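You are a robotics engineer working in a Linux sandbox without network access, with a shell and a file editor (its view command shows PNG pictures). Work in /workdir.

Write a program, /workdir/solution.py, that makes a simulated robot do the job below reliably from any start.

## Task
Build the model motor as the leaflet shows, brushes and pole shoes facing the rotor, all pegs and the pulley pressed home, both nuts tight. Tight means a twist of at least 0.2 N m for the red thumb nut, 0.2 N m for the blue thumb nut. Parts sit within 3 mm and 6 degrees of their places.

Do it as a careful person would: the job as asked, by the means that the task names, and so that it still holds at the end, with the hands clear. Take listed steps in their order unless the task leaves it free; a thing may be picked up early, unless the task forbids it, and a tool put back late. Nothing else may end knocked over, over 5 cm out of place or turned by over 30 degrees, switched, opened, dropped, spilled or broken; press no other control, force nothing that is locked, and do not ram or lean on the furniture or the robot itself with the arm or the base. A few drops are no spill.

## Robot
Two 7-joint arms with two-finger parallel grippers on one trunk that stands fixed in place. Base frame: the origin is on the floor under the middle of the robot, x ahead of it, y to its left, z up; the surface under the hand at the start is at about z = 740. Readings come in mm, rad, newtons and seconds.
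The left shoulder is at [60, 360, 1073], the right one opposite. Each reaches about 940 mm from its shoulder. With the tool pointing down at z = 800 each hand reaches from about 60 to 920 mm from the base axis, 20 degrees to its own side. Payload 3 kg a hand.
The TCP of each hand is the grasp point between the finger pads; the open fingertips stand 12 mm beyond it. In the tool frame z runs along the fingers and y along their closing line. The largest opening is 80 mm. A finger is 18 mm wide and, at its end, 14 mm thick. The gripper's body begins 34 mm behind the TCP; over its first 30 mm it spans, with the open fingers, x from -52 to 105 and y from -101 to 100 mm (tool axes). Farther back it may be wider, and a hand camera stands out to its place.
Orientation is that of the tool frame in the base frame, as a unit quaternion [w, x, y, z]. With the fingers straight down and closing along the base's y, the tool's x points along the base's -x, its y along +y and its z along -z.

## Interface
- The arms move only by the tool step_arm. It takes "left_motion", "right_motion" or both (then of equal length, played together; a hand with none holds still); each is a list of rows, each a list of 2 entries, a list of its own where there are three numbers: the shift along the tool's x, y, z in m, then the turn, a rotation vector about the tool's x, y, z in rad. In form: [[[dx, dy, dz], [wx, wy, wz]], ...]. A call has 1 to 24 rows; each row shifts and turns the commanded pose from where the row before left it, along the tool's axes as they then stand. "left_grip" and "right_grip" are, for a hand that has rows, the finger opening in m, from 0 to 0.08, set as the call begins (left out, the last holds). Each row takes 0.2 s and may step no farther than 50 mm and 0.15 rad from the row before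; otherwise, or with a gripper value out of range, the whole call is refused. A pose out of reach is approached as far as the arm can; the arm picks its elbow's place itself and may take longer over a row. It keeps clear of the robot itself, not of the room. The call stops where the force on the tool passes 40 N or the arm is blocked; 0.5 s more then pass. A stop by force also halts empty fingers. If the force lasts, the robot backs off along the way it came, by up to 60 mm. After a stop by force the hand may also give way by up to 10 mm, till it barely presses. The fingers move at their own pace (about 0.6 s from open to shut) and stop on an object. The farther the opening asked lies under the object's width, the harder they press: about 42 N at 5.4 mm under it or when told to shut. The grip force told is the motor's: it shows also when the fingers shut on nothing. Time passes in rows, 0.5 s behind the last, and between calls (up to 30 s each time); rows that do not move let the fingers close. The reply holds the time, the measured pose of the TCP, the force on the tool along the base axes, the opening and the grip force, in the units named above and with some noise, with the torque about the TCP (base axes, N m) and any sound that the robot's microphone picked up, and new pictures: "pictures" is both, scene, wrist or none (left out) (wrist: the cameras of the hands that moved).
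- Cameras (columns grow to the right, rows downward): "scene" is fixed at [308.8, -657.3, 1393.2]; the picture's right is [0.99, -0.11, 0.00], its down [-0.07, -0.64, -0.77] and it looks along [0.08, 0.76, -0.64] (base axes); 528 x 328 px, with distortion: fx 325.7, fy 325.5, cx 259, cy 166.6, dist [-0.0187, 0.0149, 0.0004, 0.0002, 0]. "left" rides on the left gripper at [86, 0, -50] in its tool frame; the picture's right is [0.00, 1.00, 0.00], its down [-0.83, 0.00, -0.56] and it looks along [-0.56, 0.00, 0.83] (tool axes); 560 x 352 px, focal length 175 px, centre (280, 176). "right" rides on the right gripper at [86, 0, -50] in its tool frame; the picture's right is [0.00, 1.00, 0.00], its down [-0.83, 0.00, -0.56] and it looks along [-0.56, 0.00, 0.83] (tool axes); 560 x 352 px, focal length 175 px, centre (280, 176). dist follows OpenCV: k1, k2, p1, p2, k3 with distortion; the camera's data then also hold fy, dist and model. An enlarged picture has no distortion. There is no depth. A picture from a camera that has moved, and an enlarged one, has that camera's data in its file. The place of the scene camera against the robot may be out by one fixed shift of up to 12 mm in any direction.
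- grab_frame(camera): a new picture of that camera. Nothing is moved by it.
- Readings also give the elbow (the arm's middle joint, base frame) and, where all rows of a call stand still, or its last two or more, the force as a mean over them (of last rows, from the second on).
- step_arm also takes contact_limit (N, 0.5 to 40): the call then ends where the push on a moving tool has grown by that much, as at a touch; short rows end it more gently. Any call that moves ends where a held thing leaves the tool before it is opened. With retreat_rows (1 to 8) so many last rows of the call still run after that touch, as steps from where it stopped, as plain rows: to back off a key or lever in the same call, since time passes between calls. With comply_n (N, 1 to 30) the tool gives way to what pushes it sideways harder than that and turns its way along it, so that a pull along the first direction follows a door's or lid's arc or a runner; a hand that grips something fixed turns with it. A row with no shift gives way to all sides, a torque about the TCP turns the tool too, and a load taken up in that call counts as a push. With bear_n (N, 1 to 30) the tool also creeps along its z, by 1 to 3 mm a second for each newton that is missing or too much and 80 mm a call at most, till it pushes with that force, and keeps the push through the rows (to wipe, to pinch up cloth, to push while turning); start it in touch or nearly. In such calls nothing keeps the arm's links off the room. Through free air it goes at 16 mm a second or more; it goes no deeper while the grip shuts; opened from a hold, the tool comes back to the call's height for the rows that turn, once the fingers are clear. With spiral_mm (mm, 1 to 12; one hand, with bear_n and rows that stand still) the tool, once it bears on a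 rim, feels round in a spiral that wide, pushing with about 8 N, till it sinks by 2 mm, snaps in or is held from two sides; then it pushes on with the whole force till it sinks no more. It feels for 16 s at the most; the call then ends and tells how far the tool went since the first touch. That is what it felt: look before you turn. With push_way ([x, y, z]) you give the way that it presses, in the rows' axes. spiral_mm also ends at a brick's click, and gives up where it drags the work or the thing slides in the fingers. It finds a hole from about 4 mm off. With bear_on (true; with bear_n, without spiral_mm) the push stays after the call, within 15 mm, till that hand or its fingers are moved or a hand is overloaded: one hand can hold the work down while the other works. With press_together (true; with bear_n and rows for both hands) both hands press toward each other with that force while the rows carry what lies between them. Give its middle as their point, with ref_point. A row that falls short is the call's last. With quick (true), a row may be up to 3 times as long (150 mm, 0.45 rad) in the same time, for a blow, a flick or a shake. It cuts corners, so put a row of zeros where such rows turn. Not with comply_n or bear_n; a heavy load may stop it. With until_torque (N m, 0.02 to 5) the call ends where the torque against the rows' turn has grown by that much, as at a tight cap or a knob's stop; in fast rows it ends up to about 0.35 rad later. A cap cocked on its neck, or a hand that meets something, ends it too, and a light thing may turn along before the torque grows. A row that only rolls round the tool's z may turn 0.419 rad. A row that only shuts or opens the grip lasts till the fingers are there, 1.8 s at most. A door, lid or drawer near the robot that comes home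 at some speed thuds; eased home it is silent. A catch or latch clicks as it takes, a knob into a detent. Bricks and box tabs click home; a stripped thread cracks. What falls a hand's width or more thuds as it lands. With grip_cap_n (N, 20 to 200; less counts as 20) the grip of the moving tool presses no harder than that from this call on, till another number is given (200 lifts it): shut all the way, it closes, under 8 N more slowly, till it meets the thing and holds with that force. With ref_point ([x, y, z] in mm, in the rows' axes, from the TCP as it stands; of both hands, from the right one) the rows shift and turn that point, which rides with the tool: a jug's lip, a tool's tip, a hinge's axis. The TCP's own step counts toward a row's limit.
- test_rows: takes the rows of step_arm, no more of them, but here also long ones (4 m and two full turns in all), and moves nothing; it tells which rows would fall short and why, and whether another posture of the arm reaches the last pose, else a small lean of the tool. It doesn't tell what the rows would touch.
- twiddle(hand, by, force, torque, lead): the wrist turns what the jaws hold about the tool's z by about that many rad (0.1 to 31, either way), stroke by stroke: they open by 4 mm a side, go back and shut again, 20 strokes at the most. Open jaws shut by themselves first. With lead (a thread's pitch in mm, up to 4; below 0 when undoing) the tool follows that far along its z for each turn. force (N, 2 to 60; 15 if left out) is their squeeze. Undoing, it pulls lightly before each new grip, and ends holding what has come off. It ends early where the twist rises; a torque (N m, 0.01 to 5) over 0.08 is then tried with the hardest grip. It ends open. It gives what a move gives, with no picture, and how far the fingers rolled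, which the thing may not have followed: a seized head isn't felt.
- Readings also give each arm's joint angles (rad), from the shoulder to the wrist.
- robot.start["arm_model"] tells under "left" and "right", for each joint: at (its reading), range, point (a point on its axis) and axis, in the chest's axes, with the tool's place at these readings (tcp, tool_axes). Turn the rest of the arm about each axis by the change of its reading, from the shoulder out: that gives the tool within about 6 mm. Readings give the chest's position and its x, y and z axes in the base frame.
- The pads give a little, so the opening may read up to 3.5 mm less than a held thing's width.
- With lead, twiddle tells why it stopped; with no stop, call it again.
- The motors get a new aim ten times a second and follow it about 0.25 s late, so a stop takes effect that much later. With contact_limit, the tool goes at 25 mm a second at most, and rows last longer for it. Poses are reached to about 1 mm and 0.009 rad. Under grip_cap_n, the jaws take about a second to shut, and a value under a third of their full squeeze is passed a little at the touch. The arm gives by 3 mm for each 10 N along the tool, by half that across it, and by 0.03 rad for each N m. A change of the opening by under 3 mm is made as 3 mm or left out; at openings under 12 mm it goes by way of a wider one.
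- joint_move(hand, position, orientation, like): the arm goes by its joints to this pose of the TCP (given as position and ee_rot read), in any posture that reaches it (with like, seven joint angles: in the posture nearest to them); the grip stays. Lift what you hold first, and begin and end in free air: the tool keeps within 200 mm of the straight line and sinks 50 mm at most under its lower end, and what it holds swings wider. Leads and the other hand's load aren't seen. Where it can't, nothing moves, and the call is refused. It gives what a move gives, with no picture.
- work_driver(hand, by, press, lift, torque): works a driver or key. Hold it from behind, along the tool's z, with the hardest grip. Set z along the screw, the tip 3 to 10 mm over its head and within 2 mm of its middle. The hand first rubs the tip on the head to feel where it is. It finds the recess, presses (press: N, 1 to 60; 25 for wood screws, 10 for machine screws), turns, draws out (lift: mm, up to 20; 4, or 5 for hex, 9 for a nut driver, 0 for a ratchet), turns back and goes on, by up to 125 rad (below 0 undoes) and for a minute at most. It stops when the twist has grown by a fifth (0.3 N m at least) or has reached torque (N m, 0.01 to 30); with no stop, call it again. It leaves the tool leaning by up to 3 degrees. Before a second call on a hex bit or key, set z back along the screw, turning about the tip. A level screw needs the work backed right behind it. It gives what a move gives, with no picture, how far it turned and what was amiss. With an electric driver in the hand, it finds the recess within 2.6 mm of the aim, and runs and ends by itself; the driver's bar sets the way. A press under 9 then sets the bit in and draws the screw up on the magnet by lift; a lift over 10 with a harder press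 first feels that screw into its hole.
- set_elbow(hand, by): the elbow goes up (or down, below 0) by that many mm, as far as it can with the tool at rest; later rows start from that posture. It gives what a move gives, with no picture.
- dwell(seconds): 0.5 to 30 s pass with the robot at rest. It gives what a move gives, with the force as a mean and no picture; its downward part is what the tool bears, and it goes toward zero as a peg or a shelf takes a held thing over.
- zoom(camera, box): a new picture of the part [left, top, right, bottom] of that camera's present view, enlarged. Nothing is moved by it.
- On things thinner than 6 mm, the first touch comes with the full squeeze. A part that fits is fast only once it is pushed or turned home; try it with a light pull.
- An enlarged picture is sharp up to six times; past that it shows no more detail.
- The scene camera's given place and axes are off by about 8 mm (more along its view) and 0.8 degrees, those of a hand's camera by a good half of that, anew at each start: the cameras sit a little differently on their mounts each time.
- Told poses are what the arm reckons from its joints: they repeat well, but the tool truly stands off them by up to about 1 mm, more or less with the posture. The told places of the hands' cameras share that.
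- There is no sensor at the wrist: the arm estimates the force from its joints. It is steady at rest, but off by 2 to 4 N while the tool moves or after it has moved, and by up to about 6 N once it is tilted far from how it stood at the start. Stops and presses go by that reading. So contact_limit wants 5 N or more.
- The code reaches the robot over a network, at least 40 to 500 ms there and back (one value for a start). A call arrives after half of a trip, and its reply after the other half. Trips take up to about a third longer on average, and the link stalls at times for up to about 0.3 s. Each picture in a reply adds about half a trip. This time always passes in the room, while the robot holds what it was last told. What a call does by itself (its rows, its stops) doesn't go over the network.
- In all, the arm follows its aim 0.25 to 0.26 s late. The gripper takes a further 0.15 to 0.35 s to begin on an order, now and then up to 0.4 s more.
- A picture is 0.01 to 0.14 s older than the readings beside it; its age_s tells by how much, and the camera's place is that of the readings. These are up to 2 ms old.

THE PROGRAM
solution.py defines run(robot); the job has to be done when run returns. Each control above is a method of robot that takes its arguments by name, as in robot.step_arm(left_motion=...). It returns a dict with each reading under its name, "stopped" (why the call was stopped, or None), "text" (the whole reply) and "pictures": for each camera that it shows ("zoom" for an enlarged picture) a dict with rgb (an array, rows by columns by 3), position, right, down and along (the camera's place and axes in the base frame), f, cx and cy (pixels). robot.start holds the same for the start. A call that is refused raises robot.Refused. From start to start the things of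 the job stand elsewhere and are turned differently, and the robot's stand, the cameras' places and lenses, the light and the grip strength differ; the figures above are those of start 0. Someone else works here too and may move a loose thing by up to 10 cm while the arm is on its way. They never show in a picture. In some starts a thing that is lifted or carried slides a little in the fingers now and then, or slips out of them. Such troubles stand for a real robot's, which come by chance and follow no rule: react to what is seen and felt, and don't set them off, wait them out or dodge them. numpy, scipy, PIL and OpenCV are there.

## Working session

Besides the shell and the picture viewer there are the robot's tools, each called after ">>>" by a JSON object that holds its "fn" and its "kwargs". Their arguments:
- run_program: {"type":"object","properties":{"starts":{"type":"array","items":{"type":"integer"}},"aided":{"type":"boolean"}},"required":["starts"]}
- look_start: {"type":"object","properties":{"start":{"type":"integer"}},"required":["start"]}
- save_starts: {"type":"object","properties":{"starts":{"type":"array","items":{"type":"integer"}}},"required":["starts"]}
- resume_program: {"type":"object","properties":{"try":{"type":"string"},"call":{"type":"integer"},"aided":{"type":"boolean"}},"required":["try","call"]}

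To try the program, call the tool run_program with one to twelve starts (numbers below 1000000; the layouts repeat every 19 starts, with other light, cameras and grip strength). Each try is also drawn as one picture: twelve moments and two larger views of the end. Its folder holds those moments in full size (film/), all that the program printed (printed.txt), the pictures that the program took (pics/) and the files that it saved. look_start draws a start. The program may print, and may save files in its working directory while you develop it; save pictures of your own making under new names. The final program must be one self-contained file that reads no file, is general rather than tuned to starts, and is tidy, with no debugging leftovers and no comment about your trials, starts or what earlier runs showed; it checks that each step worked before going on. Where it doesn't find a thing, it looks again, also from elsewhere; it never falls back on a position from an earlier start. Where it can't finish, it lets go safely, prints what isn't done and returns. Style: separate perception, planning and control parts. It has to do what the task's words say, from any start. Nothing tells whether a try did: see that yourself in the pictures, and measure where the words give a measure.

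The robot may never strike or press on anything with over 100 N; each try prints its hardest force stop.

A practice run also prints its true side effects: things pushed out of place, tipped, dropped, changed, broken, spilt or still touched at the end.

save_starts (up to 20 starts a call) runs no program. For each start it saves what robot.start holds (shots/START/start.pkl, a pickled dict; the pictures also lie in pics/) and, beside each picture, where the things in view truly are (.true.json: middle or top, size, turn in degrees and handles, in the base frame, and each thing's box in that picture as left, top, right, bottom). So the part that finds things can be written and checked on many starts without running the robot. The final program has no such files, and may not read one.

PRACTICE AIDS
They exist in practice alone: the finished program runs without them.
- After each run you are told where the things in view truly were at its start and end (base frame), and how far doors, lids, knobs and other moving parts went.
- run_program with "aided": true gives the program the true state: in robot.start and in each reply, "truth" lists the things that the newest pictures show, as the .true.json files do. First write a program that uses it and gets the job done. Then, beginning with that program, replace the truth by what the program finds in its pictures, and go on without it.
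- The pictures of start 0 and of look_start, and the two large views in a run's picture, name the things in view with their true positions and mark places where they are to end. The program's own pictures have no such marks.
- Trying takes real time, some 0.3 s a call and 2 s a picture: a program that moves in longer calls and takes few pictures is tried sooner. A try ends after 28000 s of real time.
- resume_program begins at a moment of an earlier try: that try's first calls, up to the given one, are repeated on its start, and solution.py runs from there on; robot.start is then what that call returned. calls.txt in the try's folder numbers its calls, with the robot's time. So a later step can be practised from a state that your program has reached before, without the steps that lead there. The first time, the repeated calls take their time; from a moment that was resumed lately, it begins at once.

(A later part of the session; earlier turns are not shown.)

```bash
cd /workdir; sed -n 340,660p src/f_planner.py
```

```text
        return [option for option in options if option[0] is not None]

    def placing(self, part, side, grasp):
        """The best Stop at which an arm brings the part home as it holds it, or None."""
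        if not self.may_place(part, side):
            return None
        seat, cloud = self.scene.seat_of(part), self.around_seat(part)
        costs = [(self.placing_cost(part, grasp.moved(twin), seat, cloud, True), twin) for twin in part.twins]

        def complete(twin):
            stop = self.stop(side, grasp, seat @ twin)
            return stop and (stop.cost, stop)

        return cheapest([pair for pair in costs if pair[0] is not None], complete)[1]

    def meeting(self, part, side, giving, taking):
        """Stops of the giving and the taking arm at which they can both hold the part, or None."""
        grasps = {side: giving, self.other(side): taking}
        left, right = grasps["left"].tool[:3, 2], grasps["right"].tool[:3, 2]
        facing = left @ right < -0.8
        across = unit(right - left + 1e-3 * grasps["left"].tool[:3, 0])
        down = giving.tool[:3, 0] if left @ right < -0.99 else left + right
        level = frame_from((0, 0, 0), across, across * (across @ down) - down)
        level = inverse(pose((giving.contact + taking.contact) / 2) @ level)
        base = self.scene.base.middle
        spots = [(np.clip(base[0], 430, 500), np.clip(base[1] + y, -130, 130)) for y in (-170, 170)]
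        spots.sort(key=lambda spot: -abs(spot[1] - base[1]))
        rolls = range(-180, 180, 45) if facing else (-50, -25, 0, 25, 50)
        candidates = [((roll / 60) ** 2 * (not facing) + (yaw / 50) ** 2, turn("z", yaw) @ turn("y", roll) @ level)
                      for roll in rolls for yaw in (-35, 0, 35)]
        cloud = self.scene.cloud(np.r_[spots[0], TABLE + 100], 330, part)

        def complete(attitude):
            for height in (100, 130, 165, 210):
                frame = shift(*spots[0], TABLE + height) @ attitude
                if all(self.in_free_air(frame @ grasp.tool, self.boxes(grasp.opening, part, grasp), cloud)
                       for grasp in grasps.values()):
                    stops = [self.stop(name, grasp, frame) for name, grasp in grasps.items()]
                    if all(stops) and self.limbs_apart(*stops):
                        return stops[0].cost + stops[1].cost + height / 200, stops
                    if height > 140:
                        break
            return None

        return cheapest(candidates, complete, 6)

    def limbs_apart(self, one, other):
        limbs = [self.kinematics[stop.side].limb(stop.joints) for stop in (one, other)]
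        return np.linalg.norm(limbs[0][:, None] - limbs[1], axis=2).min() > 2 * LIMB_RADIUS + 15

    def within_reach(self, side, options, each):
        """(cost, Stop) for the cheapest (cost, grasp, frame) options that an arm reaches; so many for each width."""
        stops, families, failed, kept = [], set(), collections.Counter(), collections.Counter()
        for cost, grasp, frame in sorted(options, key=first):
            if kept[grasp.width] < each and failed[kind_of(grasp, frame)] < 40 and grasp.family not in families:
                stop = self.stop(side, grasp, frame)
                if stop:
                    stops.append((cost + stop.cost, stop))
                    kept[grasp.width] += 1
                    families.update([grasp.family] if stop.cost < 0.5 else [])
                else:
                    failed[kind_of(grasp, frame)] += 1
        return stops

    def homes(self, part, side, places, each):
        return self.within_reach(side, places, each) if self.may_place(part, side) else []

    def regripping(self, part):
        """The Stop at which to take hold of a part again that stands on its seat, or None."""
        places = [(cost, grasp, part.frame) for cost, grasp, _ in self.place_options(part)]
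        return min((pair for side in self.kinematics for pair in self.homes(part, side, places, 6)),
                   key=first, default=(0, None))[1]

    @staticmethod
    def takeovers(part, giving, places):
        """(cost, grasp) for second hands that fit beside the first and can bring the part to one of the places."""
        options = [(cost, stop.grasp.moved(twin)) for cost, stop in places for twin in part.twins]
        options = [(cost, grasp) for cost, grasp in options if grasp.tool[:3, 2] @ giving.tool[:3, 2] < 0.6][:600]
        rooms = np.full(len(options), 9.0)
        for one, other in ((0, 0), (0, 18), (0, 45), (18, 0), (45, 0)):
            live = np.flatnonzero(rooms > 1.5)
            if len(live):
                rooms[live] = np.minimum(rooms[live], hands_apart(
                    giving.moved(back=one), [options[k][1].moved(back=other) for k in live]))
        return sorted(((cost + cramp(room), grasp) for (cost, grasp), room in zip(options, rooms) if room > 1.5), key=first)

    def handover(self, part, side, giving):
        """The giving and the taking Stop for passing a held part to a hand that can bring it home, or None."""
        places = self.homes(part, self.other(side), self.place_options(part), 60)
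        return cheapest(self.takeovers(part, giving, places), functools.partial(self.meeting, part, side, giving), 8)[1]

    def picking(self, part):
        """The Stop at which to take a part so that it can be brought home, or None."""
        picks, places = self.pick_options(part), self.place_options(part)
        if not picks or not places:
            return None
        families = collections.defaultdict(list)
        for option in sorted(places, key=first):
            families[option[1].family].append(option)

        def directly(side, grasp):
            stop, options = self.stop(side, grasp, part.frame), families[grasp.family]
            lasts = self.homes(part, side, options, 6) if stop else []
            return (stop.cost + min(lasts, key=first)[0] - options[0][0], stop) if lasts else None

        def by_handover(stop, taking):
            cost, stops = self.meeting(part, stop.side, stop.grasp, taking)
            return stops and (cost, stop)

        sides = self.sides_for(part.middle)
        best = cheapest([(cost + families[grasp.family][0][0] + bias, side, grasp) for cost, grasp, _ in picks
                         if grasp.family in families for bias, side in sides], directly)
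        if best[0] > min(picks, key=first)[0] + min(places, key=first)[0] + self.HANDOVER_COST:
            pairs = []
            for bias, side in sides:
                lasts = self.homes(part, self.other(side), places, 60)
                pairs += [(cost + more + bias + self.HANDOVER_COST, stop, taking)
                          for cost, stop in self.within_reach(side, picks, 30)
                          for more, taking in self.takeovers(part, stop.grasp, lasts)[:4]]
            best = min(best, cheapest(pairs, by_handover), key=first)
        return best[1]

    def blocker(self, part, at_seat=True):
        """A loose part that lies on this one or, with at_seat, where it has to go; or None."""
        seat = self.scene.seat_of(part)
        above = [(shift(z=rise) @ part.frame, -1.5) for rise in (5, 12, 25)]
        on_the_way = [(pose(-out * seat[:3, :3] @ part.way) @ seat, 2.0) for out in (0, part.travel + 5) if at_seat]
        for other, (frame, margin) in itertools.product(self.scene.loose(part), above + on_the_way):
            if np.linalg.norm(other.middle - carry(frame, part.shape.middle)) < part.shape.radius + other.shape.radius \
                    and part.shape.depth(carry(inverse(frame), other.cloud)).min() < margin:
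                return other
        return None

    def hindrance(self, part, plan):
        """A loose part nearby without which, or else without which and its fellows, plan(part) succeeds; or None."""
        def distance(other):
            return min(np.linalg.norm(other.middle - place) for place in (part.middle, self.scene.seat_of(part)[:3, 3]))

        def succeeds_without(others):
            with self.scene.supposing(dict.fromkeys(others)):
                return plan(part) is not None

        near = [other for other in sorted(self.scene.loose(part), key=distance) if distance(other) < 125][:4]
        if not near or not succeeds_without(near):
            return None
        for other in near[:0:-1] + near[:1]:
            rest = [kept for kept in near if kept is not other]
            near = rest if rest and succeeds_without(rest) else near
        return near[0]

    def best_of(self, picks, point):
        """The cheapest Stop that either arm makes of some pick options at a point, or None."""
        return min(((bias + cost, stop) for bias, side in self.sides_for(point)
                    for cost, stop in self.within_reach(side, picks, 8)), key=first, default=(0, None))[1]

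    def lifting(self, part, skews=(0,)):
        """The Stop at which to take a part just to lay it elsewhere, or None."""
        return self.best_of(self.pick_options(part, skews), part.middle)

    def righting(self, part):
        """The Stop at which to take a part that has fallen over, so that it can be set right again; or None."""
        if max((part.frame @ twin)[2, :3] @ part.rests[0][0] for twin in part.twins) > 0.9:
            return None
        picks = [(cost + min(map(first, restings(part, grasp, leanings(part, grasp)))), grasp, frame)
                 for cost, grasp, frame in self.pick_options(part)]
        return self.best_of([pick for pick in picks if pick[0] < 16], part.middle)

    def gets_shut_in(self, part):
        """Whether no hand will get at a part once the parts before it stand on the base."""
        place = self.scene.parts.index(part)
        frames = {other: self.scene.seat_of(other) if k < place else None for k, other in enumerate(self.scene.parts)}
        with self.scene.supposing({**frames, part: part.frame}):
            return self.lifting(part) is None

    def on_known_ground(self, points):
        """Which points lie amid the places where things have been seen to lie."""
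        seen = [thing.middle[:2] for thing in self.scene.things(*self.scene.fixtures)]
        self.ground = np.unique(np.vstack([self.ground, np.round(seen)]), axis=0)
        border = ConvexHull(self.ground).equations
        return (points[..., :2] @ border[:, :2].T + border[:, 2]).max(axis=-1) < 6

    def dragging(self, part):
        """(Stop, last tool pose) for sliding a part under the fingertips to where it can be taken, or None."""
        start, outline = part.frame, part.cloud
        centre = carry(start, part.shape.centre)
        top = outline[np.linalg.norm(outline[:, :2] - centre[:2], axis=1) < 14, 2].max()
        cloud = self.scene.cloud(centre, 380, part)
        beside = KDTree(cloud[cloud[:, 2] > outline[:, 2].min() + 1])
        least = min(beside.query(outline[::3])[0].min() - 1, 4)
        span = part.span if abs(start[2, 2]) > 0.99 else 0.0
        presses = [frame_from((*centre[:2], top), turn("z", yaw)[:3, :3] @ (start[:3, 1] if span else X), -Z)
                   @ turn("y", lean) @ shift(x, 0, -12)
                   for x, lean in ((0, 0), (-3, 0), (3, 0), (9, 20), (-9, -20)) for yaw in range(0, 360, 180 if span else 15)]
        presses.sort(key=lambda tool: -room_for(hand_boxes(round(span)), tool, cloud, 5))

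        def change(share, length, way, yaw):
            return pose(centre + share * length * turn("z", way)[:3, 0]) @ turn("z", share * yaw) @ pose(-centre)

        def complete(*move):
            path = [change(share, *move) for share in np.linspace(0, 1, 3 + int(move[0] + abs(move[2])) // 10)]
            if not self.on_known_ground(carry(path[-1], centre)) or any(
                    beside.query(carry(step, outline[::3]), distance_upper_bound=5)[0].min() < least for step in path):
                return None
            for share in (0.7, 1):
                with self.scene.supposing({part: change(share, *move) @ start}):
                    if self.lifting(part) is None:
                        return None
            for tool, (_, side) in itertools.product(presses[:24], sorted(self.sides_for(centre))):
                if room_along(hand_boxes(round(span)), [step @ tool for step in [shift(z=40), *path]], cloud) > 2:
                    stop = self.stop(side, Grasp(inverse(start) @ tool, span, np.zeros(3)), start)
                    if stop and self.kinematics[side].solve(path[-1] @ tool, stop.joints) is not None:
                        return 0.0, (stop, path[-1] @ tool)
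            return None

        moves = itertools.product((0, 20, 35, 55, 80, 110, 150, 200), range(0, 360, 30), (0, 45, -45, 80, -80) if span else (0,))
        return cheapest([(length / 30 + abs(yaw) / 60, length, way, yaw) for length, way, yaw in moves
                         if length or (yaw and not way)], complete, 60)[1]

    def free_spots(self, part):
        """(cost, point) of spots with room for a part: on the holders, or on the table amid the job's things."""
        things = self.scene.things(part)
        spots = np.mgrid[250:760:15, -560:560:15, TABLE:TABLE + 1].reshape(3, -1).T
        levels = [spots[self.on_known_ground(spots - 20 * X)]]
        tops = [(x, y, HOLDER_HEIGHT) for x in (-12, 0, 12) for y in (-25, 0, 25)]
        levels += [carry(holder.frame, tops) for holder in self.scene.holders if holder.frame is not None]
        cloud, found = np.vstack([thing.cloud[::3] for thing in things]), []
        tall = KDTree(np.vstack([cloud[cloud[:, 2] > TABLE + 65, :2], (0, 0)]))
        for spots in levels:
            room = KDTree(cloud[cloud[:, 2] > spots[0, 2] + 1.5, :2]).query(spots[:, :2])[0] - min(part.shape.radius, 55)
            away = np.linalg.norm(spots - part.middle, axis=1)
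            costs = np.maximum(35 - room, 0) / 8 + away / 200 + 2 * (away < 70)
            costs += np.abs(spots[:, 0] - 480) / 150 + np.maximum(np.abs(spots[:, 1]) - 330, 0) / 100
            costs += np.maximum(140 - tall.query(spots[:, :2])[0], 0) / 15
            found += [(costs[k], spots[k]) for k in np.argsort(costs) if room[k] > 5][:4]
        return found

    def laying(self, part, side, grasp, righted=False):
        """The Stop at which an arm lays a held part on a free spot, or None.

        It is laid on any face that it rests on or, if it is to be righted, the way it usually lies.
        """
        attitudes = leanings(part, grasp) if righted else [
            (0, attitude) for attitude in most_upright(part, grasp, part.shape.stable_ups or [Z])[:2]]
        poses = restings(part, grasp, attitudes + [(20 if righted else 12, pose(rotation=part.frame[:3, :3]))])
        candidates = [(cost + more, pose(spot) @ turn("z", yaw) @ resting)
                      for cost, spot in self.free_spots(part) for more, resting in poses for yaw in range(0, 360, 45)]
        finished = [carry(self.scene.seat_of(other), other.shape.cloud[::3]) for other in self.scene.parts
                    if self.scene.base.frame is not None]

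        def complete(frame):
            tool = frame @ grasp.tool
            cloud = np.vstack([self.scene.cloud(tool[:3, 3], 250, part), *finished])
            cloud = cloud[cloud[:, 2] > carry(frame, part.shape.corners)[:, 2].min() + 1.5]
            room = room_along(self.boxes(grasp.opening, part, grasp), (tool, shift(z=25) @ tool), cloud)
            stop = self.stop(side, grasp, frame) if room > 4 else None
            return stop and (stop.cost, stop)

        return cheapest(candidates, complete, 40)[1]

    @staticmethod
    def sides_for(point):
        """(cost, side) of the arms that may work at a point."""
        return [(max(-sign * point[1], 0) / 150, side) for side, sign in (("left", 1), ("right", -1))
                if sign * point[1] > -470]

    @staticmethod
    def boxes(opening, part=None, grasp=None):
        """The hand's boxes, with one more for a part that it holds."""
        middles, halves = hand_boxes(round(opening))
        if part is None:
            return middles, halves
        corners = carry(inverse(grasp.tool), part.shape.corners)
        low, high = corners.min(axis=0), corners.max(axis=0)
        return np.vstack([middles, (low + high) / 2]), np.vstack([halves, (high - low) / 2])

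    @staticmethod
    def in_free_air(tool, boxes, cloud, margin=18.0):
        return lowest_points(boxes, tool).min() > TABLE + 45 and room_for(boxes, tool, cloud, margin) >= margin

    def legs(self, side, start, end, is_free, depth):
        """Postures that lead from one posture to another, bent up and outwards at most depth times over; or None."""
        kinematics = self.kinematics[side]
        if all(map(is_free, np.linspace(start, end, 14)[1:-1])):
            return kinematics.legs(start, end)
        first_tool, tool, last_tool = (kinematics.forward(joints)[0] for joints in np.linspace(start, end, 3))
        tool[2, 3] = max(tool[2, 3], (first_tool[2, 3] + last_tool[2, 3]) / 2)
        for outwards, rise in ((0, 20), (0, 60), (60, 30), (0, 110), (120, 60), (0, 180)) if depth else ():
            middle = kinematics.solve(pose(outwards * unit(tool[:3, 3] * (1, 1, 0)) + rise * UP) @ tool, (start + end) / 2)
            if middle is not None and is_free(middle, 15):
                there = self.legs(side, start, middle, is_free, depth - 1)
                onwards = there and self.legs(side, middle, end, is_free, depth - 1)
                return onwards and there + onwards
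        return None

    def way(self, side, joints, target, goal, boxes, cloud, headroom):
        """How far to rise before a move by the joints, and its postures up to one over the target; or None."""
        kinematics = self.kinematics[side]
        here = kinematics.forward(joints)[0]

        @functools.lru_cache(maxsize=None)
        def raised(at_end, rise):
            tool = shift(z=rise) @ (target if at_end else here)
            return kinematics.solve(tool, goal if at_end else joints) if self.in_free_air(tool, boxes, cloud) else None

        def is_free(posture, spare=0):
            tool = shift(z=-8 - headroom - spare) @ kinematics.forward(posture)[0]
            return self.in_free_air(tool, boxes, cloud) and self.limb_is_clear(side, posture)

        choices = itertools.product((0, 30, 65, 110, 170, 250), (0, 30, 65, 110, 170, 250), (0, 3))
        for before, after, depth in sorted(choices, key=lambda choice: choice[0] + choice[1] + max(choice) + 60 * choice[2]):
            start, end = raised(False, before), raised(True, after)
            if start is not None and end is not None and (legs := self.legs(side, start, end, is_free, depth)):
                return before, legs
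        return None
```

```bash
cd /workdir; cat dev/xdev.py; cat dev/st; cat dev/lg; cat dev/h2.py
```

```text
# ---- development wrapper: logging, overlays, checkpoints ----
import pickle, os, time, glob, traceback, builtins
from PIL import Image
np.set_printoptions(precision=2,suppress=True,linewidth=220)
LOG=open('log.txt','w',buffering=1)
def log(*a): print(*a,file=LOG)
CFG=eval(open('/workdir/dev/cfg.txt').read())
NC=[0]; NP=[0]; JOB=[None]; TRUTH={}
def rel(a,b):
    d=inverse(a)@b; return f'{np.round(d[:3,3],1)}{np.round(np.degrees(vector_of(d[:3,:3])),1)}'
def wrel(a,b,shape):
    return f'{np.round(carry(b,shape.middle)-carry(a,shape.middle),1)}{np.round(np.degrees(vector_of(b[:3,:3]@a[:3,:3].T)),1)}'
def print(*a,**k):
    if 'file' in k: return builtins.print(*a,**k)
    log('!!',*a); NP[0]+=1
    if NP[0]<=3 or 'motor is built' in str(a[0]) or 'not done' in str(a[0]): builtins.print(NC[0],str(a[0])[:60])
class Proxy:
    def __init__(s,r,start): s.r=r; s.start=start; s.Refused=r.Refused
    def __getattr__(s,n):
        f=getattr(s.r,n)
        def g(**k):
            try: r=f(**k)
            except s.Refused as e: NC[0]+=1; log(NC[0],n,'REFUSED',str(e)[:40],JOB[0].mover.arms[k.get('hand','left')].joints,np.array(k.get('like',0)),np.array(k.get('position',0))); raise
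            NC[0]+=1
            for t in r.get('truth',[]) or []: TRUTH[t['name']]=t
            if n not in('zoom','grab_frame','dwell'):
                h=k.get('hand') or ('left' if 'left_motion' in k else 'right')
                o={a:(np.round(b,3).tolist() if a!='hand' else b) for a,b in k.items() if a not in('left_motion','right_motion','hand','like','orientation','position')}
                ex=[l for l in r['text'].split('\n') if l and not l.startswith(('left','right','chest','clock','stopped','stops so far'))]
                log(f" {NC[0]} {r['clock']} {n[:4]} {h[0]}",' '.join(f'{a[:12]}={b}' for a,b in o.items()),np.array(r[h+'_position']),'F',np.array(r[h+'_contact_force']),'w',r[h+'_gripper_width'],(r['stopped'] or '').replace('stopped in ','').replace(' (the readings are from after the stop); the commanded pose is now the measured one','').replace(' (right hand)','').replace(' (left hand)','').replace('the force on the tool changed by as much as was asked; the commanded pose now lies on the row','TOUCH@@').split('@@')[0][:130],*[e[:400] for e in ex])
            return r
        return g
def save_view(v,items,tag):
    im=v.rgb.copy()
    for shape,frame in items:
        idx=shape.edges_seen_from(carry(inverse(frame),v.camera[:3,3]))
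        P=carry(frame,shape.edge_points[idx]); P=P[v.shows(P,[i for i in items if i[0] is not shape])]
        for u,w in v.project(P): cv2.circle(im,(int(round(u*16)),int(round(w*16))),10,(255,0,255),-1,cv2.LINE_AA,4)
    Image.fromarray(im).save(f'v{NC[0]:04d}_{tag}.jpg',quality=90)
    if CFG.get('keep'): pickle.dump(({'rgb':v.rgb,'f':v.focal,'cx':v.centre[0]+.5,'cy':v.centre[1]+.5},v.tool,v.camera,[f for _,f in items]),open(f'v{NC[0]:04d}_{tag}.pkl','wb'))
LAST=[None]; PREV=[]
def wrap_(cls,name,fn):
    old=getattr(cls,name)
    setattr(cls,name,lambda self,*a,**k: fn(old,self,*a,**k))
def _pic(old,self,*a):
    LAST[:]=[old(self,*a)]; PREV[:]=[*PREV[-1:],LAST[0]]; return LAST[0]
wrap_(Arm,'picture',_pic)
def _cl(old,self,arm,part,views,*a):
    f=part.frame; r=old(self,arm,part,views,*a); s=edge_support(part.shape,views[-1:],part.frame,self.scene.bodies(part))
    log(f'  look {NC[0]} {r} sup {s[0]:.2f}/{s[1]:.0f}',wrel(f,part.frame,part.shape)); save_view(views[-1],[part.body],'look'); return r
wrap_(Lookout,'close_look',_cl)
def _ld(old,self,arm):
    g=arm.load.grasp.tool; p=arm.load.part
    try: r=old(self,arm)
    except Trouble:
        if p.frame is not None: save_view(LAST[0],[p.body],'load')
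        raise
    F=LAST[0].tool@inverse(arm.load.grasp.tool); s=edge_support(p.shape,LAST,F,self.scene.bodies(p)); d=inverse(arm.load.grasp.tool)@g
    log(f'  load {NC[0]} slid={r} sup {s[0]:.2f}/{s[1]:.0f}',rel(np.eye(4),d)); save_view(LAST[0],[(p.shape,F)],'load'); return r
wrap_(Lookout,'check_load',_ld)
def _mo(old,self,arm,part,views):
    f=self.scene.base.frame; r=old(self,arm,part,views); m=self.scene.motor(); s=edge_support(m.shape,LAST,m.frame,[part.body])
    log(f'  motor {NC[0]} {r} sup {s[0]:.2f}/{s[1]:.0f}',rel(f@part.seat,m.frame@part.seat),m.frame[:3,3]); save_view(LAST[0],[m.body,part.body],'motor'); return r
wrap_(Lookout,'check_motor',_mo)
def _se(old,self,arm,part):
    f=self.scene.base.frame; p0=part.frame; r=old(self,arm,part); m=self.scene.motor(); s=edge_support(part.shape,PREV[:1],part.frame,[m.body]); s2=edge_support(m.shape,LAST,m.frame,[part.body])
    log(f'  seat {NC[0]} proud={r if r is None else round(r,2)} sup {s[0]:.2f} {s2[0]:.2f} base',rel(f,m.frame),'felt',np.round(carry(inverse(f@part.seat),carry(p0,part.shape.middle))-part.shape.middle,1)); save_view(PREV[0],[m.body,part.body],'seat'); return r
wrap_(Lookout,'measure_seating',_se)
def desc(st): return st and f"{st.side[0]} w{st.grasp.width} tcp{np.round(st.grasp.tool[:3,3],0)} tilt{tilt_of(st.tool):.0f} str{st.cost:.1f} at{np.round(st.tool[:3,3])}"
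for _n in('picking','placing','laying','handover','dragging','regripping'):
    def _pl(old,self,*a,_n=_n):
        t=time.time(); r=old(self,*a); log(f'  {_n} {a[0].name} {time.time()-t:.0f}s',[desc(x) for x in r] if isinstance(r,list) else (desc(r[0]),wrel(r[0].tool,r[1],a[0].shape)) if isinstance(r,tuple) else desc(r))
        if r is None and _n!='placing': pickle.dump(state(JOB[0]),open(f'none{NC[0]}.pkl','wb'))
        return r
    wrap_(Planner,_n,_pl)
def _way(old,self,side,joints,target,goal,*a):
    r=old(self,side,joints,target,goal,*a)
    if r is None or r[0]>110 or len(r[1])>3: log('  way',r and (r[0],len(r[1])),joints,goal)
    return r
wrap_(Planner,'way',_way)
_fm=fit_mount
def fit_mount(*a):
    r=_fm(*a); log(f'  mount {r[0]:.2f}',rel(NOMINAL_MOUNT,r[1]),r[2][:3,3],round(np.degrees(np.arctan2(r[2][1,0],r[2][0,0])),1)); return r
_tb=Fitter.twist_borne
def _tb2(arm,way):
    r=_tb(arm,way); log('  twist',round(r,2),arm.moment); return r
Fitter.twist_borne=staticmethod(_tb2)
_find=find
def find(thing,*a):
    r=_find(thing,*a); log(f'  find {thing.name} {r[0]:.2f}',r[1] is not None and (np.round(carry(r[1],thing.shape.middle)),r[1][2,:3])); return r
_fs=find_on_seat
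def find_on_seat(part,*a):
    r=_fs(part,*a); log(f'  onseat {part.name} {r[0]:.2f}'); return r
def _cf(old,self,thing,frame,**k):
    r=old(self,thing,frame,**k); log('  confirm',thing.name,np.round(carry(frame,thing.shape.middle)),r is not None and wrel(frame,r,thing.shape)); return r
wrap_(Lookout,'confirm',_cf)
def state(job):
    sc=job.scene
    return dict(n=NC[0],frames=[t.frame for t in [sc.base,*sc.holders,*sc.parts]],mounted=[p.mounted for p in sc.parts],fix=[(f.name,f.frame) for f in sc.fixtures],
      arms={s:(a.mount,a.aim) for s,a in job.mover.arms.items()},start=START[0])
def restore(sc,st):
    for t,f in zip([sc.base,*sc.holders,*sc.parts],st['frames']): t.frame=f
    for p,m in zip(sc.parts,st['mounted']): p.mounted=m
    sc.fixtures=[Thing(n,globals()[n.replace(' ','_')+'_shape'](),[],[],f) for n,f in st['fix']]
class Halt(Exception): pass
def _mount(old,self,part):
    k=self.scene.parts.index(part); pickle.dump(state(self),open(f'ck{k}.pkl','wb')); log(f'== {k} {part.name} call {NC[0]}')
    if k>=CFG.get('stop',99): raise Halt
    return old(self,part)
wrap_(Job,'mount',_mount)
def _cg(old,self):
    pickle.dump(state(self),open('ck_s.pkl','wb')); log(f'== surveyed call {NC[0]}')
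    if CFG.get('stop')==-1: raise Halt
    return old(self)
wrap_(Job,'clear_ground',_cg)
START=[None]
def run(robot):
    global ATTEMPTS
    ATTEMPTS=CFG.get('attempts',ATTEMPTS)
    st=CFG.get('resume') and pickle.load(open('/workdir/runs/'+CFG['resume']+'.pkl','rb'))
    START[0]=st['start'] if st else {**robot.start,'pictures':{k:{'rgb':np.broadcast_to(np.uint8(0),v['rgb'].shape),'f':v['f']} for k,v in robot.start['pictures'].items()}}
    global job
    job=JOB[0]=Job(Proxy(robot,START[0]))
    globals()["st"]=st
    if st:
        NC[0]=CFG.get('call',st['n']); restore(job.scene,st); r=robot.dwell(seconds=.5); NC[0]+=1
        for s,a in job.mover.arms.items(): a.read(r); a.mount,a.aim=st['arms'][s]
        job.lookout.first_survey=lambda:None
        if not CFG.get('clear'): job.clear_ground=lambda:None
    if 'hook' in CFG: exec(open('/workdir/dev/'+CFG['hook']).read(),globals())
    try: job.run()
    except Halt: pass
    except Exception: log(traceback.format_exc()); builtins.print(traceback.format_exc()[-500:])
    pickle.dump(state(job),open('ck_end.pkl','wb')); log('== end',NC[0],time.process_time())
#!/bin/bash
grep -E '^!!|located' /workdir/runs/$1/log.txt | grep -v 'has slipped' | sed -E "s/'centre': //g; s/array//g; s/'tilt': /t/g; s/[][(){}]//g; s/\.0//g; s/\.,/,/g; s/ +/ /g" | cut -c1-${W:-120}
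#!/bin/bash
# lg run from-pattern [to-pattern]: compact log
awk -v a="$2" -v b="$3" '$0~a{f=1} b!=""&&$0~b{f=0} f' /workdir/runs/$1/log.txt | cut -c1-${W:-200}
# practice hook: lets parts fall on purpose, to try the recovery
RNG=np.random.default_rng(int(os.getcwd().split('start')[1])+CFG.get('seed',0))
PLAN={p:(RNG.integers(1,7) if RNG.random()<CFG.get('p',.5) else -1) for p in job.scene.parts}
OVER={p:PLAN[p]<0 and RNG.random()<CFG.get('q',0) for p in job.scene.parts}
KEYS={'post':'bearing post','cap':'bearing cap','nut':'thumb nut','coil':'field coil'}
def true_of(p):
    w=p.name.split(); key='field coil' if w[-1]=='coil' else 'motor rotor' if p.name=='rotor' else ' '.join(w[:-1]+[KEYS.get(w[-1],w[-1])])
    return [{k:v for k,v in t.items() if k in('centre','tilt')} for n,t in TRUTH.items() if key in n]
BUSY=[False]
def _drop(old,self,*a,**k):
    r=old(self,*a,**k)
    if self.load and not BUSY[0] and not r['stopped'] and not self.other.load and 'bear_n' not in k:
        p=self.load.part; seat=job.scene.base.frame is not None and job.scene.seat_of(p)
        free=p.corners[:,2].min()>TABLE+38 and (seat is False or np.linalg.norm(carry(seat,p.shape.middle)-p.middle)>p.travel+20)
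        if free:
            PLAN[p]-=1
            if OVER[p] and seat is not False and np.linalg.norm((carry(seat,p.shape.middle)-p.middle)[:2])<25:
                OVER[p]=False; PLAN[p]=0; BUSY[0]=True
                top=max(t.corners[:,2].max() for t in [job.scene.base,*job.scene.mounted()])
                up=shift(z=max(top+20-min(p.corners[:,2].min(),lowest_points(hand_boxes(round(self.width)),self.aim).min()),0))@self.aim
                self.glide(up,pose(turn('z',RNG.uniform(0,360))[:3,0]*RNG.uniform(8,60))@up,stride=20)
            if PLAN[p]==0:
                BUSY[0]=True
                log('!! DROP',p.name,np.round(p.middle),'from seat',np.round(p.middle-carry(seat,p.shape.middle)) if seat is not False else '')
                self.set_opening(min(80,self.width+12)); self.play([STILL]*2); self.set_opening(0); BUSY[0]=False
                self.check_grip()
    return r
wrap_(Arm,'glide',_drop); wrap_(Arm,'swing',_drop)
def _loc(old,self,thing):
    lost=thing.frame is None
    try: return old(self,thing)
    finally:
        if lost and isinstance(thing,Part): log('  located',thing.name,thing.frame is not None and (np.round(thing.middle),np.round(thing.frame[2,:3],2)),'TRUE',true_of(thing))
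wrap_(Lookout,'locate',_loc)
```

```bash
cd /workdir/runs/042_start29; grep -v '^ [0-9]' log.txt | grep -n -i 'white cap' | head -60 | cut -c1-220
```

```text
40:  find white cap 0.82 (array([ 517., -415.,  747.]), array([1., 0., 0.]))
176:== 4 white cap call 493
177:  picking white cap 2s r w14.5 tcp[10. -0.  8.] tilt0 str0.0 at[ 512. -415.  757.]
181:  placing white cap 0s None
182:  handover white cap 1s ['r w14.5 tcp[11. -0.  8.] tilt60 str0.0 at[450.  63. 955.]', 'l w47.5 tcp[-2.  0. 11.] tilt60 str0.0 at[450.  75. 951.]']
183:!! DROP white cap [449.  70. 945.] from seat [ -1. 228. 140.]
184:!! the white cap has slipped out of the right hand
185:  onseat white cap 0.53
186:  confirm white cap [ 450. -156.  809.] False
187:  find white cap 0.84 (array([459.,  29., 747.]), array([1., 0., 0.]))
188:  located white cap (array([459.,  29., 747.]), array([1., 0., 0.])) TRUE [{'centre': [459.0, 28.0, 747.0], 'tilt': 90}]
189:  picking white cap 1s None
190:  picking white cap 1s None
194:  laying white cap 0s r w47.5 tcp[10. -0. 21.] tilt5 str0.0 at[504. 111. 791.]
196:  picking white cap 1s l w47.5 tcp[ 3.  0. 18.] tilt34 str0.0 at[504. 110. 779.]
200:  placing white cap 0s l w47.5 tcp[ 4.  0. 16.] tilt21 str0.0 at[ 450. -154.  819.]
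205:!! the white cap does not go in
206:  placing white cap 0s l w47.5 tcp[ 4.  0. 16.] tilt20 str0.0 at[ 450. -155.  819.]
212:  regripping white cap 1s l w47.5 tcp[-0.  0. 11.] tilt0 str0.0 at[ 450. -158.  813.]
216:  regripping white cap 0s r w47.5 tcp[-0.  0. 11.] tilt0 str0.0 at[ 450. -158.  814.]
219:!! the white cap has moved
220:  onseat white cap 0.37
221:  find white cap 0.80 (array([ 450., -175.,  803.]), array([0.04, 0.01, 1.  ]))
222:  located white cap (array([ 450., -175.,  803.]), array([0.04, 0.01, 1.  ])) TRUE [{'centre': [450.0, -170.0, 809.0], 'tilt': 90}]
223:  picking white cap 1s r w47.5 tcp[-0.  0. 11.] tilt2 str0.0 at[ 450. -175.  811.]
227:  placing white cap 0s r w47.5 tcp[ 3. -0. 13.] tilt6 str0.0 at[ 450. -160.  815.]
229:  placing white cap 0s None
230:  handover white cap 0s None
231:  laying white cap 0s r w47.5 tcp[-3. -0.  7.] tilt8 str0.0 at[ 475. -298.  774.]
233:!! the white cap has to be taken afresh
234:!! not done: white cap, pulley, yellow brush holder, green brush holder, red pole shoe, blue pole shoe, first coil, second coil, bridge, red nut, blue nut
```

```bash
cd /workdir; W=210 dev/lg 042_start29 'picking white cap 1s l w47.5 tcp. 3' 'has moved' ; ls runs/042_start29/v05* runs/042_start29/v06* | tr '\n' ' '
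```

```text
  picking white cap 1s l w47.5 tcp[ 3.  0. 18.] tilt34 str0.0 at[504. 110. 779.]
 560 778.3 join r  [ 636.7 -304.   941.1] F [-0.2  0.4 -2.2] w 56.4 
 561 780.4 join r  [ 449.7 -639.1 1010. ] F [0.  0.5 0.5] w 56.4 
 562 783.2 join l  [524.3  66.9 849. ] F [ 0.8 -2.   1.9] w 56.0 
 563 784.8 step l left_grip=0.056 [524.6  66.  849.7] F [ 0.9 -1.8  0.4] w 56.0 
  look 565 True sup 0.35/128 [ 0.9 -1.6 -0.2][ 0.6 -1.  -2.5]
 566 787.3 step l  [513.   86.2 811.4] F [-0.1 -2.8  2. ] w 56.0 
  look 568 True sup 0.33/133 [ 0.2 -0.   1.9][-0.8 -3.1  0.1]
 569 791.0 step l contact_limi=7.0 [503.4 108.5 781.5] F [ 1.2 -2.1  2.6] w 56.0 
 570 792.7 step l left_grip=0.0 [503.4 108.4 781.6] F [ 1.2 -2.1  2.5] w 47.0 
 571 794.1 step l contact_limi=16 [503.6 108.2 793.8] F [ 0.2 -3.2 -0.7] w 47.0 
 572 795.5 step l  [503.4 108.2 826.8] F [ 0.7 -0.7  1.5] w 47.0 
  load 574 slid=True sup 0.63/114 [-0.7  0.1 -0.8][ 0.1  5.4 -0. ]
  placing white cap 0s l w47.5 tcp[ 4.  0. 16.] tilt21 str0.0 at[ 450. -154.  819.]
 575 797.9 step l  [503.2 108.2 856.6] F [ 1.2 -0.7  1.6] w 47.0 
 576 798.9 step l  [503.1 108.2 886.1] F [ 1.8 -0.6  0.2] w 47.0 
 577 801.1 join l  [ 449.8 -154.4  905.5] F [ 0.4  2.2 -0.3] w 47.0 
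 578 802.1 step l  [ 450.1 -154.5  875.7] F [0.4 3.  0.3] w 47.0 
  load 580 slid=False sup 0.66/114 [ 0.   0.  -0.1][ 0.  -0.2 -0. ]
  motor 581 True sup 0.82/233 [ 0.3 -0.2 -0.4][ 0.1  0.  -0. ] [449.78 -99.98 761.93]
 582 806.1 step l contact_limi=7.0 [ 450.1 -153.1  834.1] F [-0.2  1.8  1.6] w 47.0 
  load 584 slid=False sup 0.62/114 [ 0.  0. -0.][ 0.  0. -0.]
  motor 585 True sup 0.65/144 [ 0.4  0.1 -0.4][0.1 0.  0.1] [ 449.86 -100.35  761.57]
 586 810.0 step l contact_limi=14 [ 450.  -155.9  827.4] F [-2.   1.4  9.4] w 47.0 
 587 816.5 step l bear_n=15 push_way=[0.354, -0.006, 0.935] spiral_mm=4 [ 450.2 -157.3  827.2] F [-1.5  1.7  1.3] w 47.0 row 3: it sank and bears again, or is held from two sides; the commanded pose is now the 
 588 817.9 step l contact_limi=9.0 [ 450.2 -154.8  832.8] F [-1.1  0.8 -0.4] w 47.0 
 589 819.7 step l  [ 450.  -155.1  862.9] F [-0.1  1.5 -1.8] w 47.0 
!! the white cap does not go in
  placing white cap 0s l w47.5 tcp[ 4.  0. 16.] tilt20 str0.0 at[ 450. -155.  819.]
 590 820.6 join l  [ 450.4 -154.   874.6] F [ 1.2  1.2 -0.3] w 47.0 
  load 592 slid=False sup 0.59/114 [0. 0. 0.][ 0.1  0.1 -0.1]
  motor 593 True sup 0.82/232 [-0.7  0.1  0.3][-0.1 -0.  -0. ] [449.97 -99.69 761.82]
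 594 824.6 step l contact_limi=7.0 [ 449.6 -154.1  834.8] F [-1.1  1.5  2. ] w 47.0 
  load 596 slid=False sup 0.66/114 [-0.4 -0.  -0.4][-0.   0.3  0. ]
  motor 597 True sup 0.73/150 [-0.1  0.   0.1][-0. -0.  0.] [449.98 -99.6  761.92]
 598 828.5 step l contact_limi=14 [ 450.3 -154.4  827.5] F [-1.7  1.  12.4] w 47.0 
 599 845.3 step l bear_n=15 push_way=[0.363, 0.002, 0.932] spiral_mm=4 [ 450.6 -155.1  826.7] F [-10.8  -4.6  10.3] w 47.0  the left tool went since the first touch: [0.4, -0.6, -0.7]
 600 846.5 step l contact_limi=9.0 [ 451.2 -155.7  827.8] F [-0.2 -0.7  0.2] w 47.0 row 3: TOUCH
 601 849.3 step l  [ 450.7 -158.6  825.4] F [-7.1 -1.  27.6] w 47.0 
 602 850.5 step l  [ 450.9 -159.4  824. ] F [-8.6 -2.2 32.5] w 47.0 
 603 851.7 step l  [ 450.4 -160.3  822.9] F [-8.5 -3.1 36.9] w 47.0 
 604 852.8 step l  [ 451.5 -161.   822.5] F [-1.1  2.   1.6] w 47.0 row 1: the force on the tool passed its limit at 40 N
 605 854.4 step l  [ 450.9 -161.8  817.6] F [-6.3 -5.9 36.3] w 47.0 
 606 856.4 step l  [ 450.1 -159.   818.3] F [ 0.7 -7.6  3.7] w 47.0 
 607 858.4 step l left_grip=0.056 [ 450.  -159.3  818.2] F [-0.5  1.7 -0.7] w 56.0 
 608 860.0 step l  [ 450.3 -140.3  853.2] F [-0.3  1.8 -1.3] w 56.0 
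  seat 611 proud=-1.07 sup 0.37 0.83 base [ 0.3 -0.1 -0. ][0.1 0.  0.1] felt [ 5.5  0.1 -0.2]
  regripping white cap 1s l w47.5 tcp[-0.  0. 11.] tilt0 str0.0 at[ 450. -158.  813.]
 612 863.7 join l  [ 450.5 -158.1  897.9] F [-1.2 -1.6 -1.2] w 56.0 
 613 864.6 step l left_grip=0.056 [ 450.3 -158.3  897.8] F [-1.2 -1.5 -1.2] w 56.0 
  look 615 True sup 0.45/97 [-0.1 -0.8  0.4][ 0.1 -0.4  0.3]
 616 867.1 step l  [ 449.7 -158.5  853.4] F [-0.1 -0.3 -0.5] w 56.0 
  look 618 True sup 0.39/121 [-0.3  0.9  0.8][2.9 0.2 0. ]
 619 870.8 step l contact_limi=7.0 [ 450.1 -158.4  813.9] F [ 0.  -1.1  1.9] w 56.0 
 620 872.5 step l left_grip=0.0 [ 450.2 -158.3  814. ] F [ 0.  -1.3  1.8] w 47.4 
 621 874.1 step l  [ 450.1 -159.7  813.6] F [-1.9  1.5 14.6] w 47.4 
 622 875.3 step l  [ 450.1 -159.9  813.4] F [-4.5  5.  22.7] w 47.4 
 623 876.5 step l  [ 450.3 -160.2  813.3] F [-6.8  8.5 30.5] w 47.4 
 624 877.3 step l  [ 450.3 -160.4  813.2] F [-7.6  9.8 33.1] w 47.4 
 625 878.3 step l  [ 450.4 -160.1  813.4] F [-3.4  3.   4.1] w 47.4 row 1: the force on the tool passed its limit at 41 N
 626 879.1 step l  [ 450.2 -159.7  813.5] F [ 0.7 -2.3  4.3] w 47.4 
 627 880.8 step l left_grip=0.056 [ 450.1 -159.3  812.8] F [-0.1 -0.7  1.3] w 56.4 
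 628 882.4 step l  [ 449.9 -161.5  852.6] F [-0.1 -0.8 -0.2] w 56.4 
  seat 631 proud=-0.05 sup 0.38 0.69 base [-0.3 -0.2 -0. ][0. 0. 0.] felt [ 1.4  0.2 -0.4]
  regripping white cap 0s r w47.5 tcp[-0.  0. 11.] tilt0 str0.0 at[ 450. -158.  814.]
 632 886.6 join l  [629.9 273.  950.1] F [ 1.3 -2.1  1.2] w 56.4 
 633 889.4 join l  [ 450.7  639.4 1009.8] F [-0.7  0.4  0.6] w 56.4 
 634 892.0 join r  [ 449.9 -156.4  898.2] F [ 0.2  0.3 -1.6] w 56.4 
 635 893.6 step r right_grip=0.056 [ 450.1 -158.   899.3] F [ 0.   0.9 -1.1] w 56.4 
  look 637 True sup 0.43/120 [-0.7  2.6  1.8][-1.4 -1.  -0.8]
 638 896.1 step r  [ 448.5 -154.3  855.9] F [-0.1  1.2 -1.5] w 56.4 
  look 640 False sup 0.16/121 [0. 0. 0.][0. 0. 0.]
runs/042_start29/v0502_look.jpg runs/042_start29/v0508_load.jpg runs/042_start29/v0541_look.jpg runs/042_start29/v0544_look.jpg runs/042_start29/v0551_load.jpg runs/042_start29/v0559_look.jpg runs/042_start29/v0565_look.jpg runs/042_start29/v0568_look.jpg runs/042_start29/v0574_load.jpg runs/042_start29/v0580_load.jpg runs/042_start29/v0581_motor.jpg runs/042_start29/v0584_load.jpg runs/042_start29/v0585_motor.jpg runs/042_start29/v0592_load.jpg runs/042_start29/v0593_motor.jpg runs/042_start29/v0596_load.jpg runs/042_start29/v0597_motor.jpg runs/042_start29/v0611_seat.jpg runs/042_start29/v0615_look.jpg runs/042_start29/v0618_look.jpg runs/042_start29/v0631_seat.jpg runs/042_start29/v0637_look.jpg runs/042_start29/v0640_look.jpg runs/042_start29/v0658_look.jpg runs/042_start29/v0661_look.jpg runs/042_start29/v0667_load.jpg runs/042_start29/v0671_load.jpg runs/042_start29/v0678_look.jpg 
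```

```bash
cd /workdir/dev; cat tl.py; python3 tl.py 042_start29 v0544_look.jpg v0551_load.jpg v0559_look.jpg v0568_look.jpg v0584_load.jpg v0611_seat.jpg
```

```text
import cv2, numpy as np, sys
names=sys.argv[2:]
ims=[cv2.imread(f'/workdir/runs/{sys.argv[1]}/{n}') for n in names]
print([i.shape for i in ims])
ims=[cv2.resize(i,(700,440)) for i in ims]
while len(ims)%2: ims.append(np.zeros_like(ims[0]))
cv2.imwrite('/workdir/tmp/a.png', np.vstack([np.hstack(ims[i:i+2]) for i in range(0,len(ims),2)]))
[(352, 560, 3), (352, 560, 3), (352, 560, 3), (352, 560, 3), (352, 560, 3), (352, 560, 3)]
```

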